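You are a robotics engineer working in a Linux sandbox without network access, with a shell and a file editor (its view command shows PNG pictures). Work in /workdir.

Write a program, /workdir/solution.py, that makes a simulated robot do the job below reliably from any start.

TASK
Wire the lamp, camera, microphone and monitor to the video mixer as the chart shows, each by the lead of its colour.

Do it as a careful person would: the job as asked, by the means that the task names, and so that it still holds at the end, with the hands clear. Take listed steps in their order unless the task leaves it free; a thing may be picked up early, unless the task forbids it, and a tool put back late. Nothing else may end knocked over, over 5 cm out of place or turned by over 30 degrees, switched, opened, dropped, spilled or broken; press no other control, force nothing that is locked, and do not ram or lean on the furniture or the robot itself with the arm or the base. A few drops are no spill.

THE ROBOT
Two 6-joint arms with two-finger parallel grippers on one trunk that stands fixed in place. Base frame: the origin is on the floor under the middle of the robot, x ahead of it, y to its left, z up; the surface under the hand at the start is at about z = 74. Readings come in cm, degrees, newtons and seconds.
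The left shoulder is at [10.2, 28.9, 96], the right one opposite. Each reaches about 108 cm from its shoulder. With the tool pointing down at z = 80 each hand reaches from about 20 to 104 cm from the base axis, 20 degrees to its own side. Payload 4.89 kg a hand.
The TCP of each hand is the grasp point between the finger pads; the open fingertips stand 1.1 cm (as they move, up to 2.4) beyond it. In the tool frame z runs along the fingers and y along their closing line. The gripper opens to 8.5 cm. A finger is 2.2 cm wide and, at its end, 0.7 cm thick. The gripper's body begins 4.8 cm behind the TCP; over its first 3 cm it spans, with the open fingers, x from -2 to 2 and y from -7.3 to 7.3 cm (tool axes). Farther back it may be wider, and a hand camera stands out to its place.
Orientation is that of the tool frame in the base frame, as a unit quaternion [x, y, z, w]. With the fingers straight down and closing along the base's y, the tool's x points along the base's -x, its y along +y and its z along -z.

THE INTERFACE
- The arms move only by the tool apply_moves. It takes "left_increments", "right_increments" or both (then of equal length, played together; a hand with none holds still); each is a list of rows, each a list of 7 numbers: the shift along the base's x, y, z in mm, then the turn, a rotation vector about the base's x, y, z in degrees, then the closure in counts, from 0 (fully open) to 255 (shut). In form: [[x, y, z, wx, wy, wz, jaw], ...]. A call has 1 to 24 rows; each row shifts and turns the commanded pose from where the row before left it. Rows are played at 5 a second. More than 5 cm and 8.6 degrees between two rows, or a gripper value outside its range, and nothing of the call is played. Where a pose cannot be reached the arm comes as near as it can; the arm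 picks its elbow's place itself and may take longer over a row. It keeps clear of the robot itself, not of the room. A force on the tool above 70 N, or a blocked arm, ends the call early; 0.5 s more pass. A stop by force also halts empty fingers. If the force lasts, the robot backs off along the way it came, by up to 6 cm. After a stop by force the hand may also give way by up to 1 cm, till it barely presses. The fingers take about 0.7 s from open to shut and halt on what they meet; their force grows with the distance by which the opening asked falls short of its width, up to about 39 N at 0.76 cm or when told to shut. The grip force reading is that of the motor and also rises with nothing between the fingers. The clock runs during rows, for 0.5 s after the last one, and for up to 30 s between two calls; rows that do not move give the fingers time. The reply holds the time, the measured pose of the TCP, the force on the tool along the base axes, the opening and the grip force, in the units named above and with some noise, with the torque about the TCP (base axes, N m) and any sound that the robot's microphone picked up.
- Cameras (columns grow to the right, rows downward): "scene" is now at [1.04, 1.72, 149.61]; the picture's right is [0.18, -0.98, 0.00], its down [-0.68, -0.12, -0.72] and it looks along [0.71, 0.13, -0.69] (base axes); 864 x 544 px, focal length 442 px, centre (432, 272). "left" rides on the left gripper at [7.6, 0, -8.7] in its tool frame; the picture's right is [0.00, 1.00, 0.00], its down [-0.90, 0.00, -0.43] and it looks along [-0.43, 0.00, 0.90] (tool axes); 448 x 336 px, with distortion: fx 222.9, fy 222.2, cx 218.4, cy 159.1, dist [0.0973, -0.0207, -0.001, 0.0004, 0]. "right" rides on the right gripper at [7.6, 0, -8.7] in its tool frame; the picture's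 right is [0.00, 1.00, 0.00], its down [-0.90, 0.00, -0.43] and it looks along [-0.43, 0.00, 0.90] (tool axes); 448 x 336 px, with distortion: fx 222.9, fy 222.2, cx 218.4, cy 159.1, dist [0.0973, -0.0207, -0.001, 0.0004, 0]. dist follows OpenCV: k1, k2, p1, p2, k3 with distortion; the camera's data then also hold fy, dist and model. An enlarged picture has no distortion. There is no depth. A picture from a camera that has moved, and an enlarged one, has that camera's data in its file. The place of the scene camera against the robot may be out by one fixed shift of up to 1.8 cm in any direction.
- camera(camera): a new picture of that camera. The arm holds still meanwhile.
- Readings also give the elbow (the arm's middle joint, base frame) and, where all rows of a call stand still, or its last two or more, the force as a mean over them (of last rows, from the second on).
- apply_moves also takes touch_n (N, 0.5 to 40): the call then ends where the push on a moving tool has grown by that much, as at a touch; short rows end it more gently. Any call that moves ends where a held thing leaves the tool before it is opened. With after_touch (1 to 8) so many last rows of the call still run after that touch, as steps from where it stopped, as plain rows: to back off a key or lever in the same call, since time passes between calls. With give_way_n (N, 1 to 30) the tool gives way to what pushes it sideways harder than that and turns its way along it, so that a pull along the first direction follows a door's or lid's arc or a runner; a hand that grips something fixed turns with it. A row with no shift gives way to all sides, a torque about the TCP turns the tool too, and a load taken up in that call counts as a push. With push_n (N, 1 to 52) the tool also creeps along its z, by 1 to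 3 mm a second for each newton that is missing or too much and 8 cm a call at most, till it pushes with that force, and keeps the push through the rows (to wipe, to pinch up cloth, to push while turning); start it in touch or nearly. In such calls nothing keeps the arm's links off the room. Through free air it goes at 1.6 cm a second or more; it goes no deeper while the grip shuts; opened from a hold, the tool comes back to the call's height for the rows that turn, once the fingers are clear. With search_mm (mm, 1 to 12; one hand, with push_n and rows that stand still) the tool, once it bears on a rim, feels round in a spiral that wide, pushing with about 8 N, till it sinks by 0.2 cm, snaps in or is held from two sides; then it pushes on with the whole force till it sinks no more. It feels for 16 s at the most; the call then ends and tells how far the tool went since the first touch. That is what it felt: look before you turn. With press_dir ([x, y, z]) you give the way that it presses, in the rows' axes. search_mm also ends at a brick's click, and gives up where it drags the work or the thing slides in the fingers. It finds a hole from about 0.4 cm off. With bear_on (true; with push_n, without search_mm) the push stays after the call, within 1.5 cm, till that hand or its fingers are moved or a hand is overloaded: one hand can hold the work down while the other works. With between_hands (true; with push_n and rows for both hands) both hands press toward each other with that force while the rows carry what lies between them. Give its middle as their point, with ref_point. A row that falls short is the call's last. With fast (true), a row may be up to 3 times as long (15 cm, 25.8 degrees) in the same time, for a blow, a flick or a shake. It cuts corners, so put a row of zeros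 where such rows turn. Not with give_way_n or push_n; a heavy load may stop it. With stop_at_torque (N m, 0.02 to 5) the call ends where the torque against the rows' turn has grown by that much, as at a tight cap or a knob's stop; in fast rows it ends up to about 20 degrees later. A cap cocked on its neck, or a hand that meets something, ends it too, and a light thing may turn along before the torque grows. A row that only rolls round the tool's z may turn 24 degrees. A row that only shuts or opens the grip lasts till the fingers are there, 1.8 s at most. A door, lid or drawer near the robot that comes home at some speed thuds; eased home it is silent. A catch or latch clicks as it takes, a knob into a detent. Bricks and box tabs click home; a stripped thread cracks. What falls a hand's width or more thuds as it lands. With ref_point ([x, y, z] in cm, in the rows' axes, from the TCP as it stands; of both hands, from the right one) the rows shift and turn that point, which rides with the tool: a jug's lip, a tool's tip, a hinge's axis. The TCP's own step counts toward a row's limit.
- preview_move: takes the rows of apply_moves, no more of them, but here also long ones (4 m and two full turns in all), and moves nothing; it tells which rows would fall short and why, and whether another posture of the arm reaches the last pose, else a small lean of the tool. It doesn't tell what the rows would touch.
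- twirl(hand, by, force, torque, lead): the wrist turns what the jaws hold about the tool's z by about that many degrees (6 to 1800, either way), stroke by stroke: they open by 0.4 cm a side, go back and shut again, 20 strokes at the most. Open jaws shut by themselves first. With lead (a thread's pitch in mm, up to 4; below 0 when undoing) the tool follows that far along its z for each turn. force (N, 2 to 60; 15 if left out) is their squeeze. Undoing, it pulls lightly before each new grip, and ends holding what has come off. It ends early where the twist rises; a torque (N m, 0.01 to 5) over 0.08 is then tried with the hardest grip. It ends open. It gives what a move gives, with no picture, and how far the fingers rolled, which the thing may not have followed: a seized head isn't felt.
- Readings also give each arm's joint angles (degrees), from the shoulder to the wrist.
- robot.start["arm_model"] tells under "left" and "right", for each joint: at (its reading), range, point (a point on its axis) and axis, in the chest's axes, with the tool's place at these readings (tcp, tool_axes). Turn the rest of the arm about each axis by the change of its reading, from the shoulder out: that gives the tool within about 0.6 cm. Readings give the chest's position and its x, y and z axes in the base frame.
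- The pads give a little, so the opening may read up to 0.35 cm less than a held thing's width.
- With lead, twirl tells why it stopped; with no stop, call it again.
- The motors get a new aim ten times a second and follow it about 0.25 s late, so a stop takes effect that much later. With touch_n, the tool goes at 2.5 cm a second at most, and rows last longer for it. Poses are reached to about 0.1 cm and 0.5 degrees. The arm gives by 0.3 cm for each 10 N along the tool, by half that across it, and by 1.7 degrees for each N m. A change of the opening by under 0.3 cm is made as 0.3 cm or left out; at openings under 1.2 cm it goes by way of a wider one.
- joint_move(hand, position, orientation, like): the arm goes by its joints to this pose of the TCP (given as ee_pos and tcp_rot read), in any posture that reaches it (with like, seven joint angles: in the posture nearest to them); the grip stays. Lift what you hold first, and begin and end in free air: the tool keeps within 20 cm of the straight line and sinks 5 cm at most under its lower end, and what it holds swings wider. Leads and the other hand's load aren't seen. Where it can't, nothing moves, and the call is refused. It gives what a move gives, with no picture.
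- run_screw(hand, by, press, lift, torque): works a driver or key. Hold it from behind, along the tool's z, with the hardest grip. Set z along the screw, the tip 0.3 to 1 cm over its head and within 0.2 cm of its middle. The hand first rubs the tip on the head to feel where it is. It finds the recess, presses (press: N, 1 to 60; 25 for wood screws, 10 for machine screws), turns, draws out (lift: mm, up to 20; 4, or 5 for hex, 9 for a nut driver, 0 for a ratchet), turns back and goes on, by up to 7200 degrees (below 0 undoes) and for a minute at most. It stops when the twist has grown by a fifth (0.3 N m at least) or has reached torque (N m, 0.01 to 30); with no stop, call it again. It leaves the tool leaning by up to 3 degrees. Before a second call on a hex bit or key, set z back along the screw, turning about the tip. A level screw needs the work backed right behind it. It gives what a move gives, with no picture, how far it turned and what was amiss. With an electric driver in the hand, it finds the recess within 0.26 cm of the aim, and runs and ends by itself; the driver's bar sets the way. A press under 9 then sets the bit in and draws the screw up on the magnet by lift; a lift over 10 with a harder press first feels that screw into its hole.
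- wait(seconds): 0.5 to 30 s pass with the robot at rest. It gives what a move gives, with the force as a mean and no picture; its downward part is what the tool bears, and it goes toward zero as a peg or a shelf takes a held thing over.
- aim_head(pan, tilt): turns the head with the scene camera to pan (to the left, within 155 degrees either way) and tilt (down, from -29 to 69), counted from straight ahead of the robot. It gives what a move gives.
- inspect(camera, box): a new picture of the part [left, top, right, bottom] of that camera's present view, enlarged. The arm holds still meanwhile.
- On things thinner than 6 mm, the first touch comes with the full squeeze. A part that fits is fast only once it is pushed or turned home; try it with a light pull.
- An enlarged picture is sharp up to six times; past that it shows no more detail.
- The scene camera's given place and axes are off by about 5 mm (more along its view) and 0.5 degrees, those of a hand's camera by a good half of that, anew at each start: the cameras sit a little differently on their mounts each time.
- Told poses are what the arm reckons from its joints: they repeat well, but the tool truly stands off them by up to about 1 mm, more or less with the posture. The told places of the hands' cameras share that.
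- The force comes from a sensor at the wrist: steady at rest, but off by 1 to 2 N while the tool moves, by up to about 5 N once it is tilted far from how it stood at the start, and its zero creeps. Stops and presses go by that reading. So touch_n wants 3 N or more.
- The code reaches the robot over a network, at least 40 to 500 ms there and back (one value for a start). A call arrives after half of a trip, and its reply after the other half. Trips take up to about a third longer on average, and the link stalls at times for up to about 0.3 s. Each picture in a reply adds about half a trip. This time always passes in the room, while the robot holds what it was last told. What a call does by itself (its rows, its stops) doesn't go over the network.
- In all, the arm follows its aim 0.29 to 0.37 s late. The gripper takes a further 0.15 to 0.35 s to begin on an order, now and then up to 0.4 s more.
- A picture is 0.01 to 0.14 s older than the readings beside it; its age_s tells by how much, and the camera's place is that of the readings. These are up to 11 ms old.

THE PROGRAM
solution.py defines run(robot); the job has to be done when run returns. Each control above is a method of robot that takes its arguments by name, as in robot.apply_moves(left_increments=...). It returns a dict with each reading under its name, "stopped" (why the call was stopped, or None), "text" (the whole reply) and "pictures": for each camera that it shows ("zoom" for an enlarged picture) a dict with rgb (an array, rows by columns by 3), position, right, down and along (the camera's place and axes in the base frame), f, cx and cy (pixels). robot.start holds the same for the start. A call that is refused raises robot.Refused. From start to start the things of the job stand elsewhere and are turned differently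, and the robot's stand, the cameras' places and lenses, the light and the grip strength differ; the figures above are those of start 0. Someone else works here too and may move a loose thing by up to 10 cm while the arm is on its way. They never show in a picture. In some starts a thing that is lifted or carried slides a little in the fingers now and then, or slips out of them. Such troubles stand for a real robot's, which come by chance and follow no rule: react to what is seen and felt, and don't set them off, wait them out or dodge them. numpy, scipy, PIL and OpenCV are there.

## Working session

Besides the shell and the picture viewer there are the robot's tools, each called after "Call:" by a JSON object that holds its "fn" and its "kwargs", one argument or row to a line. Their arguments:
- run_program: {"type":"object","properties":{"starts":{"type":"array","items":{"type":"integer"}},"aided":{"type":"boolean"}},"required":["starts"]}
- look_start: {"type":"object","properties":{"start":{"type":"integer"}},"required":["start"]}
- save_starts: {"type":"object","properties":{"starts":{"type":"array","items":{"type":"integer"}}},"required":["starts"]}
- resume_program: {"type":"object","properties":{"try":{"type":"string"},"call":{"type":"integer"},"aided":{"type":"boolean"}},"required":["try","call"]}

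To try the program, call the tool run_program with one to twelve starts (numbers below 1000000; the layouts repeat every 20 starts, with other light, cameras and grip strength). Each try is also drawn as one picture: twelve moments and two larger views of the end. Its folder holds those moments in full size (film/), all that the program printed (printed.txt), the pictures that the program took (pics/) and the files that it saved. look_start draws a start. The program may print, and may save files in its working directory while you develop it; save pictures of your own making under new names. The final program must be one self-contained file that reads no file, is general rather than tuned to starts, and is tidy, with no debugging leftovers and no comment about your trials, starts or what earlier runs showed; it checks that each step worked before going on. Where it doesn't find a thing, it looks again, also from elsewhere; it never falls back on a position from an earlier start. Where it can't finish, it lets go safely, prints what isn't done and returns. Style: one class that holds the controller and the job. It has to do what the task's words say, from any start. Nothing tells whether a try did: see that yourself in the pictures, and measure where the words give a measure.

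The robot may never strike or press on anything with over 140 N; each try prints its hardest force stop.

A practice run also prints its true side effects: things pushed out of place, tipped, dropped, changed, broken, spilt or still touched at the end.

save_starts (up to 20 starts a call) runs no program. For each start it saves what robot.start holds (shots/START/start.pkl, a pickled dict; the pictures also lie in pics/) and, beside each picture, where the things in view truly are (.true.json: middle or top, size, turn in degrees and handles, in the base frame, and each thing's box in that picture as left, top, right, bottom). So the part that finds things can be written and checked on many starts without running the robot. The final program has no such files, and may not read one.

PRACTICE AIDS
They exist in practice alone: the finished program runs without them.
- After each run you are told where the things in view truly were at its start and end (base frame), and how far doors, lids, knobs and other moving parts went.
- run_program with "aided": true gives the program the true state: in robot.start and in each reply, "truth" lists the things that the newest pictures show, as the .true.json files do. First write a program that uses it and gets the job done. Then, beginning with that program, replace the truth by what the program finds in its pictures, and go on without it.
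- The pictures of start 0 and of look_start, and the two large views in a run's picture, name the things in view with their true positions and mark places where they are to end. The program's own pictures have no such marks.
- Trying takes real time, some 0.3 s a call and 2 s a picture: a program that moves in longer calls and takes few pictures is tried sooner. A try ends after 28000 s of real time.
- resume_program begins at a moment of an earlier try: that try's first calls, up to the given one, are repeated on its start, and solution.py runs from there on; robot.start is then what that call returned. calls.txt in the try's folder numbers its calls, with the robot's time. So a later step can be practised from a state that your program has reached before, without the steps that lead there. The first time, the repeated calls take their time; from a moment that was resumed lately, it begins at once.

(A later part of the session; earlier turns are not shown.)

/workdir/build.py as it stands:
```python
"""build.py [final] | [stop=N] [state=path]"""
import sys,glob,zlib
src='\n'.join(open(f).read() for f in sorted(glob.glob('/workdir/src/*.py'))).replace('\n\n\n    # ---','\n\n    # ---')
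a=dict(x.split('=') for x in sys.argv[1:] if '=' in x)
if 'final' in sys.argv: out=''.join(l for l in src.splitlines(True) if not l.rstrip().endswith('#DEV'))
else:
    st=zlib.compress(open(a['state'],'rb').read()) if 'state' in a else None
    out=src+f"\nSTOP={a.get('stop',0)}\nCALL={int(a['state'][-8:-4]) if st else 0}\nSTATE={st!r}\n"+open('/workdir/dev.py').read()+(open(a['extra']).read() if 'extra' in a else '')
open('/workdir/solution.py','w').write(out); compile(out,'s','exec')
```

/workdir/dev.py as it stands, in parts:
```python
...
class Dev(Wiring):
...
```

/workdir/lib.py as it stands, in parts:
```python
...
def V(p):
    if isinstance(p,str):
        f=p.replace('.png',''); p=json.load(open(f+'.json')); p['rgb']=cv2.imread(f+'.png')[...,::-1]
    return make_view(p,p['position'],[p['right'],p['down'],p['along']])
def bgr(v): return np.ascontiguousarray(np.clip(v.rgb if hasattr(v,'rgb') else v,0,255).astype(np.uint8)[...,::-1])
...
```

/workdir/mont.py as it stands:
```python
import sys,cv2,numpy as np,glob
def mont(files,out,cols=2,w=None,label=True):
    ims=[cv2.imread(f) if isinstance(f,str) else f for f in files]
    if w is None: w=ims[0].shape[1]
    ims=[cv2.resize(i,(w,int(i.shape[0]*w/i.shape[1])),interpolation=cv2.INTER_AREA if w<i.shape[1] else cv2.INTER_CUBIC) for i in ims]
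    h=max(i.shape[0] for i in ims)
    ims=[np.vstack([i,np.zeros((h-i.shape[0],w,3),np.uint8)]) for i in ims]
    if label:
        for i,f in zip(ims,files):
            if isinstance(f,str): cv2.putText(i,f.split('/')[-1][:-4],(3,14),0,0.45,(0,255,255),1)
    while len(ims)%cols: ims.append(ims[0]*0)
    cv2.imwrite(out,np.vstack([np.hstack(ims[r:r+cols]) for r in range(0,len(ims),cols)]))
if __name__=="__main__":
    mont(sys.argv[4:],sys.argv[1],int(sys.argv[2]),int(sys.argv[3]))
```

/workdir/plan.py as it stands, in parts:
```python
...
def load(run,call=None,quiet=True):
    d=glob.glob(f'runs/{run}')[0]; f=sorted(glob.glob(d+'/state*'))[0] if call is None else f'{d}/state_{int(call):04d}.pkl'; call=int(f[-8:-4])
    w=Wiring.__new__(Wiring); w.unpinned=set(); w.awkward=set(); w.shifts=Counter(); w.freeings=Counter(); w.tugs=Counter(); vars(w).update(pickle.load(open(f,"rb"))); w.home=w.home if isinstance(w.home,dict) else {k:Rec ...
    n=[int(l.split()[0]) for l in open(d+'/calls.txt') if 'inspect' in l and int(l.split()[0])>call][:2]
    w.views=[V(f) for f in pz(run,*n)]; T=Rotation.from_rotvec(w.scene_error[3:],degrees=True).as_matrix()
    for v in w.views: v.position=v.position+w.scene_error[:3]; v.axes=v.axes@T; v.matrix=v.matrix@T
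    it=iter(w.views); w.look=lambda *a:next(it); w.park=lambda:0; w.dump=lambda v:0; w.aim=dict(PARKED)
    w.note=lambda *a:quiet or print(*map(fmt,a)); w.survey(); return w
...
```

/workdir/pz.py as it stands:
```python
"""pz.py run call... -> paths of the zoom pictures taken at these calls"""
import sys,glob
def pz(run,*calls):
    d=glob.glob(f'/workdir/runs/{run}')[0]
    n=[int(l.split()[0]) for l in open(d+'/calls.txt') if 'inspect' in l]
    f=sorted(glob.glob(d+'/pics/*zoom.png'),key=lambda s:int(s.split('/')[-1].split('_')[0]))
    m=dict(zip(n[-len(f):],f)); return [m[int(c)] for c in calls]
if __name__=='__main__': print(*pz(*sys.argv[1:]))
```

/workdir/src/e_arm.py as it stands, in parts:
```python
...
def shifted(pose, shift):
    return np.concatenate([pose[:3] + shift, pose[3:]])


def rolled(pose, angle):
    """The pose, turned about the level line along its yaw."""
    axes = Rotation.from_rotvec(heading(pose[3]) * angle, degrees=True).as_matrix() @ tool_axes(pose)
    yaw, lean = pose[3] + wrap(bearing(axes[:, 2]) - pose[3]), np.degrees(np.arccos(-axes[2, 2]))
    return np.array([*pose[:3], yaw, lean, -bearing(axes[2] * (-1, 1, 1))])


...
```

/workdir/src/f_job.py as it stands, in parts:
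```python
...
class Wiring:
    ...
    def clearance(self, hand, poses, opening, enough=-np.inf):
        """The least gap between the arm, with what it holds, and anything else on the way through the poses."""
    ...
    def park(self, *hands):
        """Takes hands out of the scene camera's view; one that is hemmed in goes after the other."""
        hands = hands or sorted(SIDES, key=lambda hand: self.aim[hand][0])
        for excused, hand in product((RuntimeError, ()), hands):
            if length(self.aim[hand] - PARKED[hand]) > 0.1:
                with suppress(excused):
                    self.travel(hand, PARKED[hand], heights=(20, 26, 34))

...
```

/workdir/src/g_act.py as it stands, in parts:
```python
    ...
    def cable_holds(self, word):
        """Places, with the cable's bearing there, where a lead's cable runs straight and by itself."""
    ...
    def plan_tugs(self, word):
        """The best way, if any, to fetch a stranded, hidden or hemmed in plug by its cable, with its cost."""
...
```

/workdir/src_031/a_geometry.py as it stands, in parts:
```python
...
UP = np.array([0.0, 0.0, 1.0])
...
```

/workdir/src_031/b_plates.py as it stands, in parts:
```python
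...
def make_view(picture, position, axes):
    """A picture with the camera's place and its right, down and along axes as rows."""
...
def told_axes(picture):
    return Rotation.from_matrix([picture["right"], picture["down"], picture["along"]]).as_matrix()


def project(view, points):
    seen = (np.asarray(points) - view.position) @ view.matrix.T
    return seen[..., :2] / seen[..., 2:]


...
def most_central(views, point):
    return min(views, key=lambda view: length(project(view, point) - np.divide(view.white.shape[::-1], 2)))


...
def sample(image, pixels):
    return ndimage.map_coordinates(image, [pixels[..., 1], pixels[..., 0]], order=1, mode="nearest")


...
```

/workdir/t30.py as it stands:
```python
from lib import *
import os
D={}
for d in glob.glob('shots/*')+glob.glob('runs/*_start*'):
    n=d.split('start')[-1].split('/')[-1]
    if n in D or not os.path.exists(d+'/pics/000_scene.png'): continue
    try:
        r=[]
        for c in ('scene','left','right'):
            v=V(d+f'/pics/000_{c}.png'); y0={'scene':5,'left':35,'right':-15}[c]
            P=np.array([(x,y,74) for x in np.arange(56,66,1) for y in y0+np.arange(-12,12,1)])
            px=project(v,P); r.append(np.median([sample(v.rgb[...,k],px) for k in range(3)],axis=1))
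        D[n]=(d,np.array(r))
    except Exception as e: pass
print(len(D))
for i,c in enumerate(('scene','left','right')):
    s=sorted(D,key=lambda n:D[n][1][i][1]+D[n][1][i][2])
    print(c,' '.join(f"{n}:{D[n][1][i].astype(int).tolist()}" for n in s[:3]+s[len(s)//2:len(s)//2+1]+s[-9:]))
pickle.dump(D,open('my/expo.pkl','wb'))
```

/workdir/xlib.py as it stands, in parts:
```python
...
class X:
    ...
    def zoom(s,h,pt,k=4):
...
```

View /workdir/my/a.png

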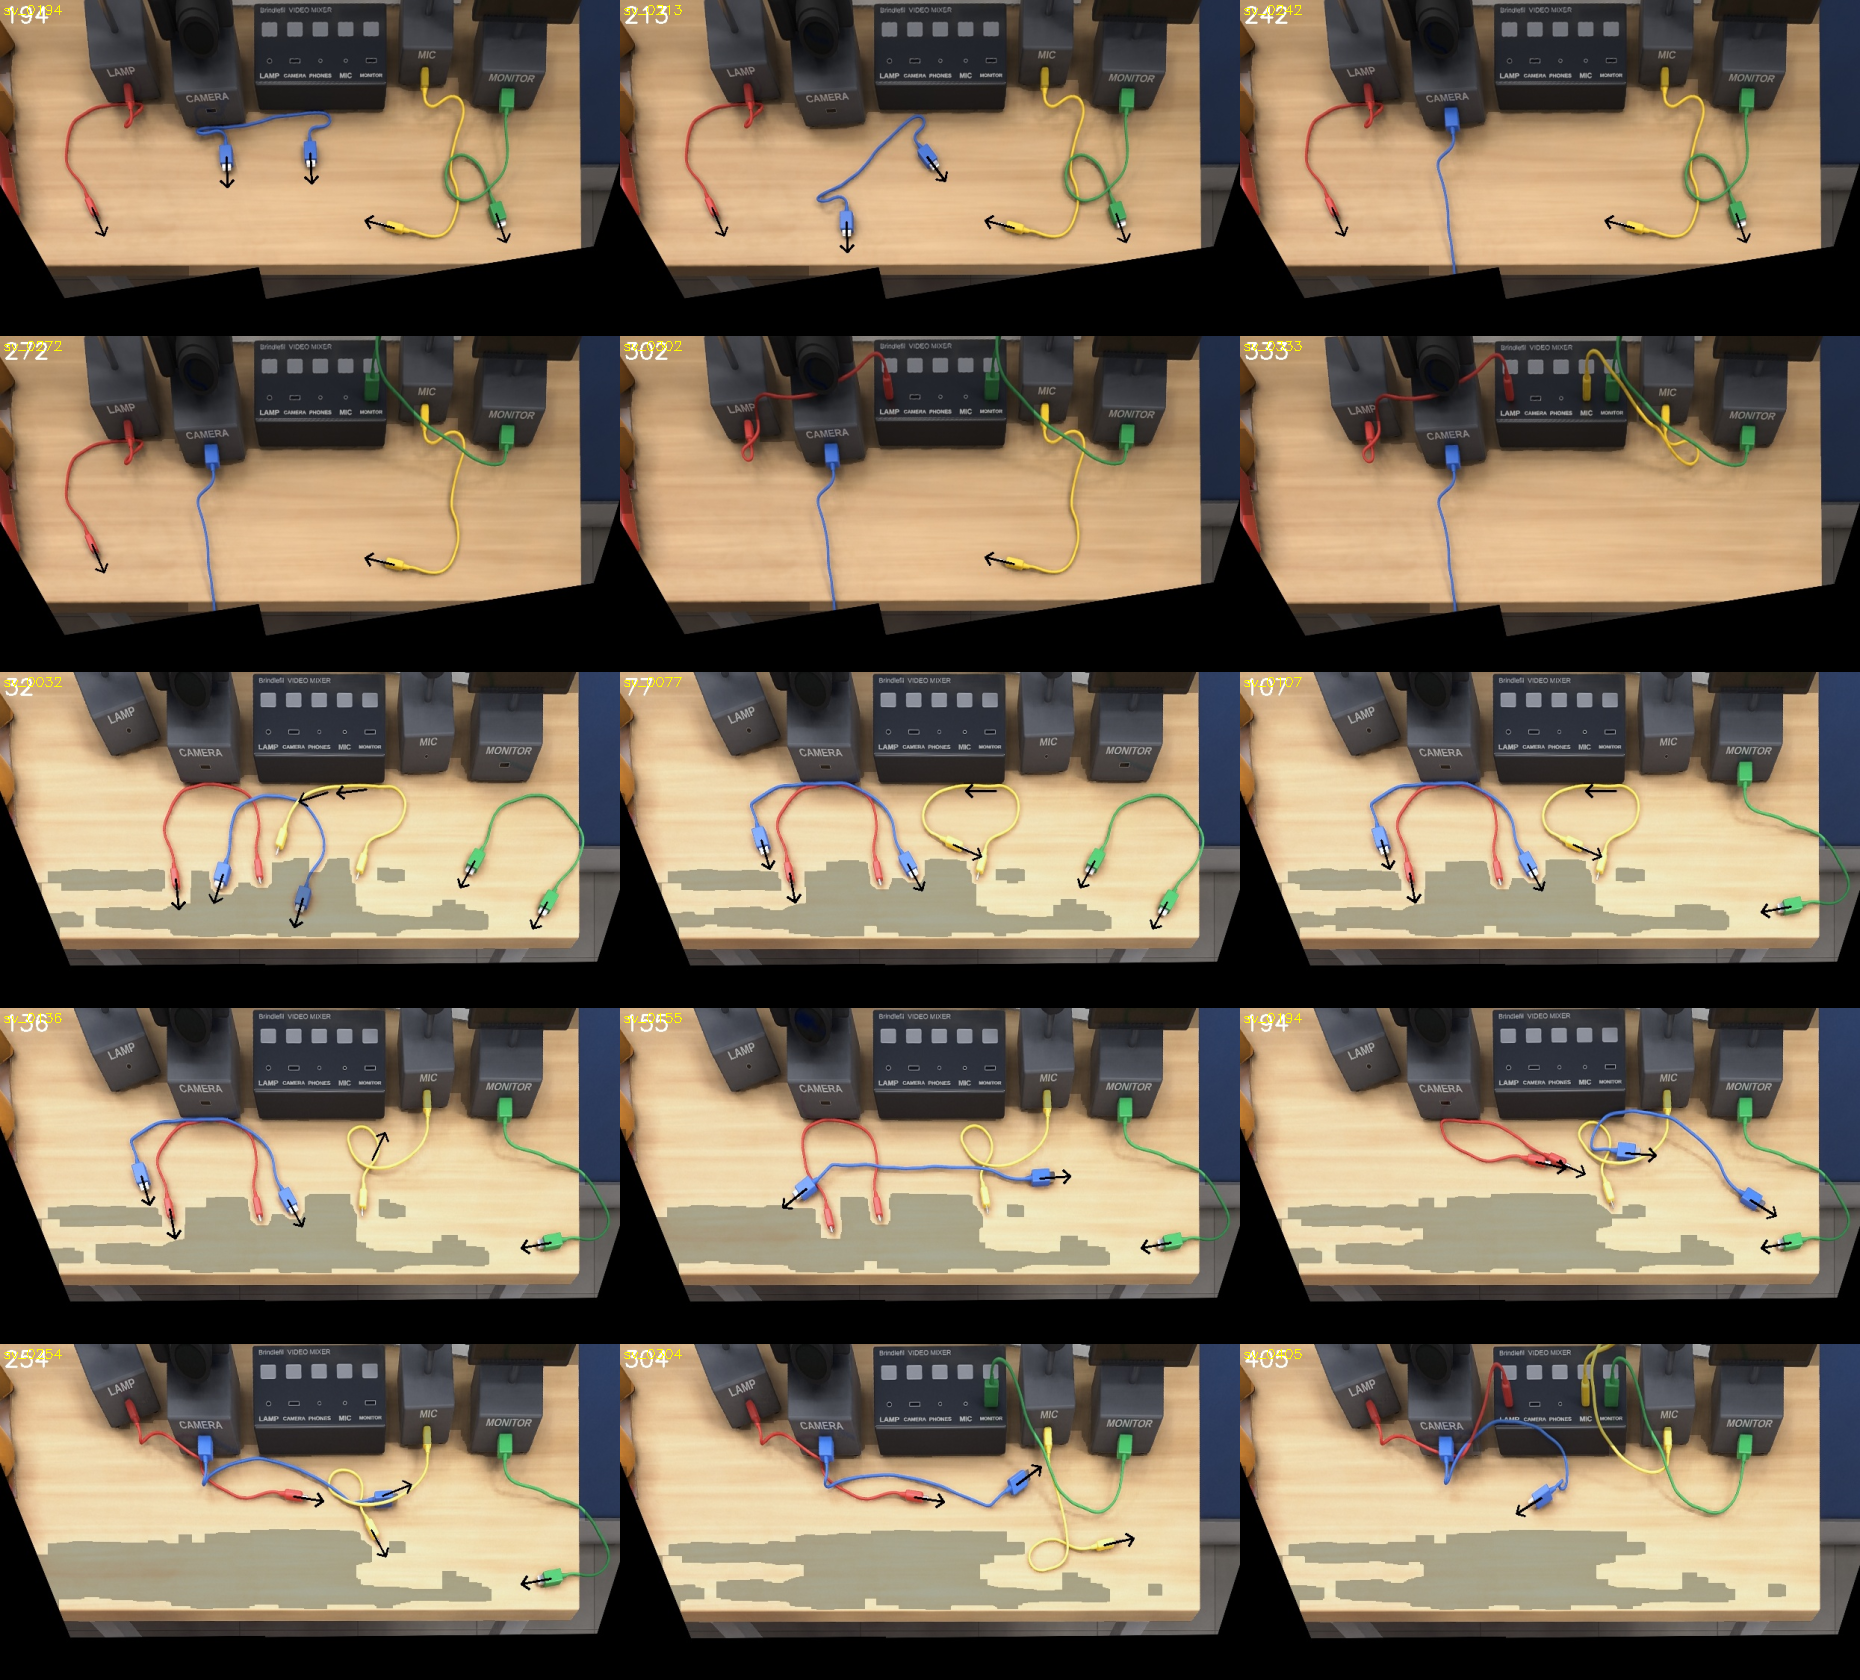

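```bash
cd /workdir && python t30.py | cut -c1-12,120-400; grep " pick " runs/038_start417/log.txt | awk '{print $1,$4,$5,$NF}' | tr '\n' ';'; cat > t39.py <<'E'
from plan import *
ims=[]
for run in ('038_start417','038_start404'):
    w=load(run); v=w.views[0]
    P={'038_start417':[(60,30),(61.5,16),(62.3,-1.1),(66.4,12.3),(60.8,22.1),(63,-20.2),(56,20),(55,3),(68,38)],'038_start404':[(61.9,47.8),(63.4,33.9),(66.6,.7),(66.2,14.7),(66.7,22.1),(70.8,-14.4),(56,20),(55,3),(68,38)]}[run]
    for p in P:
        q=np.array([*p,75.2]); v=most_central(w.views,q); x,y=project(v,q).astype(int); print(np.median(v.rgb[y-3:y+4,x-2:x+3],axis=(0,1)).astype(int),end='')
    print(); x,y=project(w.views[0],np.array([63,14,74])).astype(int); ims.append(cv2.resize(bgr(w.views[0])[y-100:y+124,x-224:x+224],(672,336)))
ims+= [cv2.imread(f) for f in pz('038_start417',338,400,428)]
cv2.imwrite('my/a.png',np.vstack([np.hstack(ims[:2]),np.hstack([cv2.resize(i,(448,336)) for i in ims[2:]])]))
E
python t39.py
```

```text
128
scene 200:[11] 375:[232, 189, 140] 18:[220, 187, 149] 201:[236, 193, 147] 7:[226, 193, 153] 307:[250, 201, 149] 70:[246, 201, 151] 1011:[239, 203, 159]
left 1033:[18] 329:[252, 212, 165] 1009:[233, 208, 169] 204:[254, 223, 176] 18:[254, 237, 186] 206:[254, 241, 187] 357:[255, 245, 186] 1024:[254, 251, 203]
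right 1033:[ 1003:[254, 228, 176] 10:[254, 232, 177] 206:[254, 235, 183] 417:[254, 249, 190] 1030:[254, 254, 200] 1024:[254, 254, 228] 387:[254, 254, 253]
49 MIC <left 0.54;84 MONITOR <right 0.48;113 MIC <right 0.47;140 CAMERA <left 0.53;159 CAMERA <right 0.47;178 CAMERA <left 0.40;200 LAMP <left 0.47;229 CAMERA <right 0.42;258 MIC <right 0.53;279 MONITOR <right 0.49;310 LAMP <left 0.39;340 CAMERA <left 0.28;349 MIC <right 0.42;379 CAMERA <right 0.30;402 CAMERA <right 0.20;409 CAMERA <left 0.15;430 CAMERA <left 0.05;437 CAMERA <left 0.08;458 CAMERA <right 0.05;466 CAMERA <left 0.13;488 CAMERA <right 0.31;504 CAMERA <left 0.27;525 CAMERA <left 0.20;534 CAMERA <left 0.10;541 CAMERA <left 0.21;562 CAMERA <left 0.11;[242 145 146][241 140 140][241 247 186][242 248 184][136 178 255][ 91 213 125][240 232 196][240 232 193][239 212 169]
[255 135 129][254 131 126][255 253 150][254 255 164][131 168 248][ 89 201 109][255 231 180][254 228 177][254 212 158]
```

View /workdir/my/a.png

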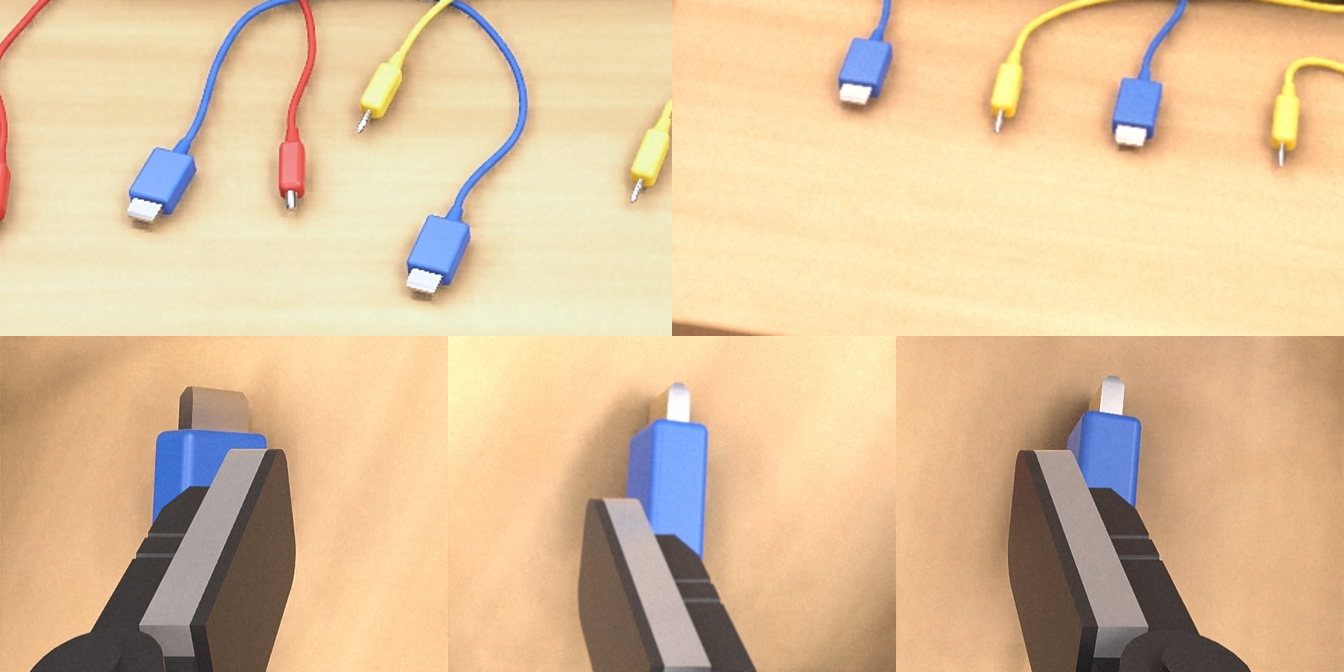

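```bash
cd /workdir && awk '($1>=384 && $1<=391)||($1>=415 && $1<=419)||($1>=443 && $1<=447)' runs/038_start417/moves.txt | cut -c1-60; cat > t40.py <<'E'
from lib import *
for run in ('038_start417','038_start404','031_start396'):
    out=[]
    for f in [f'runs/{run}/pics/000_scene.png']+sorted(glob.glob(f'runs/{run}/pics/*zoom.png'))[:45]:
        j=json.load(open(f[:-4]+'.json'))
        if j['position'][2]<140: continue
        v=V(f); P=np.array([(x,y,74) for x in np.arange(66,70,.5) for y in np.arange(2,8,.5)]); px=project(v,P)
        if px.min()>0 and px[:,0].max()<864 and px[:,1].max()<544: out.append(f.split('/')[-1][:3]+str(np.median([sample(v.rgb[...,k],px) for k in range(3)],axis=1).astype(int))+str(int(v.rgb.mean())))
    print(*out[:9])
E
python t40.py; python mont.py my/a.png 2 700 runs/038_start417/pics/000_scene.png runs/038_start417/film/03* 
```

```text
384 r [70.6 -4.5 77.1 115.4 3.7 0] dev [0.03 -0 0] [0.2 0.3 
385 r [70.6 -4.5 78.9 115.4 3.7 0] dev [-0.02 -0.03 0.03] [-
387 r [68.5 9.1 78.7 -80 0 0] dev [0.03 -0.01 -0.02] [0 -0.5
388 r [68.5 9.1 77.9 -80 0 0] dev [-0.07 0 0.07] [-0.2 -0 -0
389 r [68.5 9.1 77.2 -80 0 0] dev [-0.06 0 -0.01] [0.2 -0.1 
390 r [68.5 9.1 77.2 -80 0 0] dev [0.09 -0.02 -0.04] [-0.2 -
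391 r [68.5 9.1 82.2 -80 0 0] dev [-0.01 -0.02 0.03] [0.3 0 
415 l [69 8.9 78.7 -57.7 0 0] dev [0.03 0.01 -0.02] [-0.1 0.
416 l [67.6 16.8 78.7 -80 0 0] dev [-0.04 0.03 -0.04] [-0.2 
417 l [67.6 16.8 77.9 -80 0 0] dev [0.09 -0.02 0.09] [0.3 0 
418 l [67.6 16.8 77 -80 0 0] dev [-0.02 -0.01 0.02] [-0.2 0.
419 l [67.6 16.8 77 -80 0 0] dev [-0.02 -0.01 0.02] [-0.2 0.
443 l [68.1 17.3 78.7 -77.3 0 0] dev [-0.04 0.06 -0.04] [-0.
444 l [67.2 22.2 78.7 -80 0 0] dev [-0.03 -0.04 -0.01] [0.2 
445 l [67.2 22.2 77.9 -80 0 0] dev [-0.01 0.05 0.06] [0.2 -0
446 l [67.2 22.2 76.9 -80 0 0] dev [-0.01 -0.02 -0.05] [-0.4
447 l [67.2 22.2 76.9 -80 0 0] dev [-0.02 -0.03 -0.04] [0.2 
000[206 170 130]122 006[238 212 168]136 038[239 217 174]162 039[240 218 174]149 055[240 220 176]162 056[240 220 176]149 079[238 214 164]162 080[239 215 163]149 095[239 214 164]162
000[215 164 114]126 006[251 198 141]134 038[254 211 153]159 039[253 212 154]145 066[188 227 244]123 069[140 112  99]114 079[137 128 125]134 081[252 197 141]142 095[253 214 155]158
000[218 185 144]129 006[248 221 175]141 038[248 220 175]150 039[248 220 175]140 077[250 222 175]150 078[249 221 176]140 110[250 221 176]149 111[249 221 175]140 145[250 222 176]150
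```

View /workdir/my/a.png

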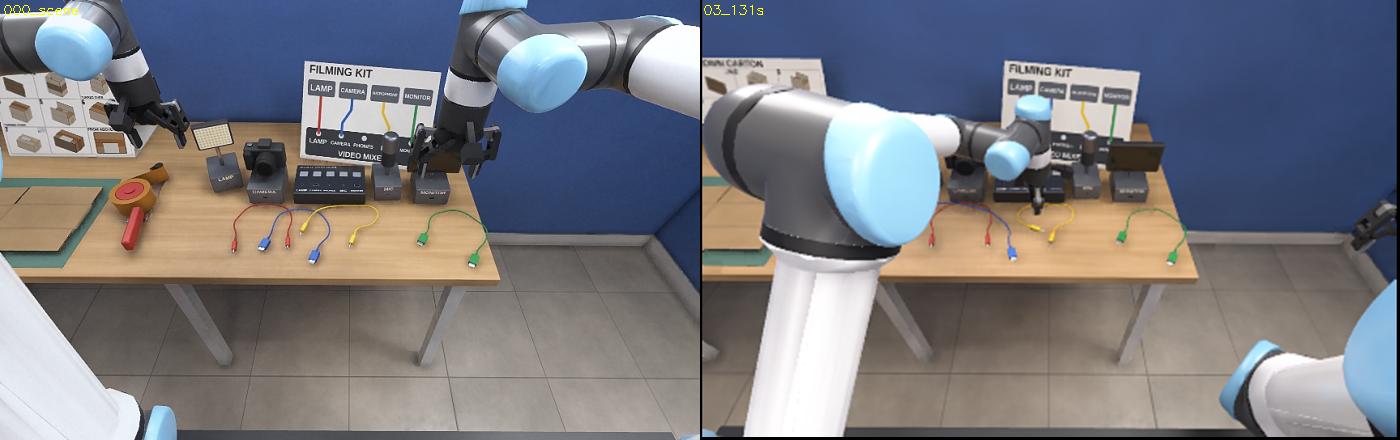

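```bash
cd /workdir && cat > x3.py <<'E'
def _w(s):
    s.park(); ims=[]
    for pan,tilt in ((10,44),(10,52),(20,52),(10,60),(20,60),(28,56)):
        s.robot.aim_head(pan=pan,tilt=tilt); p=s.robot.camera(camera='scene')['pictures']['scene']; v=make_view(p,p['position'],told_axes(p))
        px=project(v,np.array([(x,y,74) for x in np.arange(53,57,.5) for y in np.arange(-8,20,1)]))
        print(pan,tilt,np.median([sample(v.rgb[...,k],px) for k in range(3)],axis=1).astype(int),p['position']); ims.append(cv2.resize(p['rgb'][...,::-1],(518,326)))
    cv2.imwrite('heads.jpg',np.vstack([np.hstack(ims[:3]),np.hstack(ims[3:])]))
Dev.work=_w
E
python build.py extra=x3.py; cat > t41.py <<'E'
from plan import *
w=load('038_start417',421); rest=np.array([67.6,16.8,77,-80,0,0]); w.held['left']=Record(place=np.array([0,0,2.4]),axes=np.eye(3))
for a in (50,-50):
    p=shifted(rolled(rest,a),.8*UP); print(p,w.clearance('left',[rest,p],3),w.clearance('left',[rest],3))
w=load('038_start414',int(sorted(glob.glob('runs/038_start414/state*'))[-1][-8:-4])); print(list(w.cable_holds('CAMERA'))[::4],w.plan_tugs('CAMERA'),w.leads['CAMERA'].plugs)
E
python t41.py
```

```text
[ 67.6  16.8  77.8  10.   50.  -90. ] -0.5157075678354062 -0.5157075678354062
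[  67.6   16.8   77.8 -170.    50.    90. ] -3.5599553741046206 -0.5157075678354062
[array([ 70.01,  24.33,  74.25, -31.6 ,   0.  ]), array([66.27, 25.85, 74.25,  6.19,  0.  ]), array([61.84, 24.92, 74.25, 10.45,  0.  ]), array([57.58, 24.46, 74.25,  3.49,  0.  ]), array([53.3 , 23.92, 74.25,  8.11,  0.  ])] [] []
```

Call:
{"fn": "resume_program", "kwargs": {
  "try": "038_start417",
  "call": 0
}}

```text
refused: call: 1 to 565 in that try
```

```bash
cd /workdir && ls && wc -l src/*.py && cat build.py && cat x3.py
```

```text
an.py
build.py
cache
cl.py
dev.py
e1.py
e2.py
e3.py
ed.py
last.sh
lg.sh
lib.py
mktruth.py
mock.py
mont.py
my
pics
plan.py
pz.py
runs
sh.py
shots
solution.py
src
src_031
st.py
start0
t1.py
t10.py
t11.py
t12.py
t2.py
t20.py
t21.pkl
t21.py
t22.py
t23.py
t24.py
t3.py
t30.py
t31.py
t32.py
t33.py
t34.py
t35.py
t36.py
t37.py
t38.py
t39.py
t4.py
t40.py
t41.py
t5.py
t6.py
t7.py
t8.py
t9.py
truth.pkl
x1.py
x2.py
x3.py
xlib.py
   62 src/a_geometry.py
  183 src/b_plates.py
  114 src/c_solids.py
   48 src/d_kit.py
  134 src/e_arm.py
   34 src/e_cable.py
  526 src/f_job.py
  567 src/g_act.py
 1668 total
"""build.py [final] | [stop=N] [state=path]"""
import sys,glob,zlib
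src='\n'.join(open(f).read() for f in sorted(glob.glob('/workdir/src/*.py'))).replace('\n\n\n    # ---','\n\n    # ---')
a=dict(x.split('=') for x in sys.argv[1:] if '=' in x)
if 'final' in sys.argv: out=''.join(l for l in src.splitlines(True) if not l.rstrip().endswith('#DEV'))
else:
    st=zlib.compress(open(a['state'],'rb').read()) if 'state' in a else None
    out=src+f"\nSTOP={a.get('stop',0)}\nCALL={int(a['state'][-8:-4]) if st else 0}\nSTATE={st!r}\n"+open('/workdir/dev.py').read()+(open(a['extra']).read() if 'extra' in a else '')
open('/workdir/solution.py','w').write(out); compile(out,'s','exec')
def _w(s):
    s.park(); ims=[]
    for pan,tilt in ((10,44),(10,52),(20,52),(10,60),(20,60),(28,56)):
        s.robot.aim_head(pan=pan,tilt=tilt); p=s.robot.camera(camera='scene')['pictures']['scene']; v=make_view(p,p['position'],told_axes(p))
        px=project(v,np.array([(x,y,74) for x in np.arange(53,57,.5) for y in np.arange(-8,20,1)]))
        print(pan,tilt,np.median([sample(v.rgb[...,k],px) for k in range(3)],axis=1).astype(int),p['position']); ims.append(cv2.resize(p['rgb'][...,::-1],(518,326)))
    cv2.imwrite('heads.jpg',np.vstack([np.hstack(ims[:3]),np.hstack(ims[3:])]))
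Dev.work=_w
```

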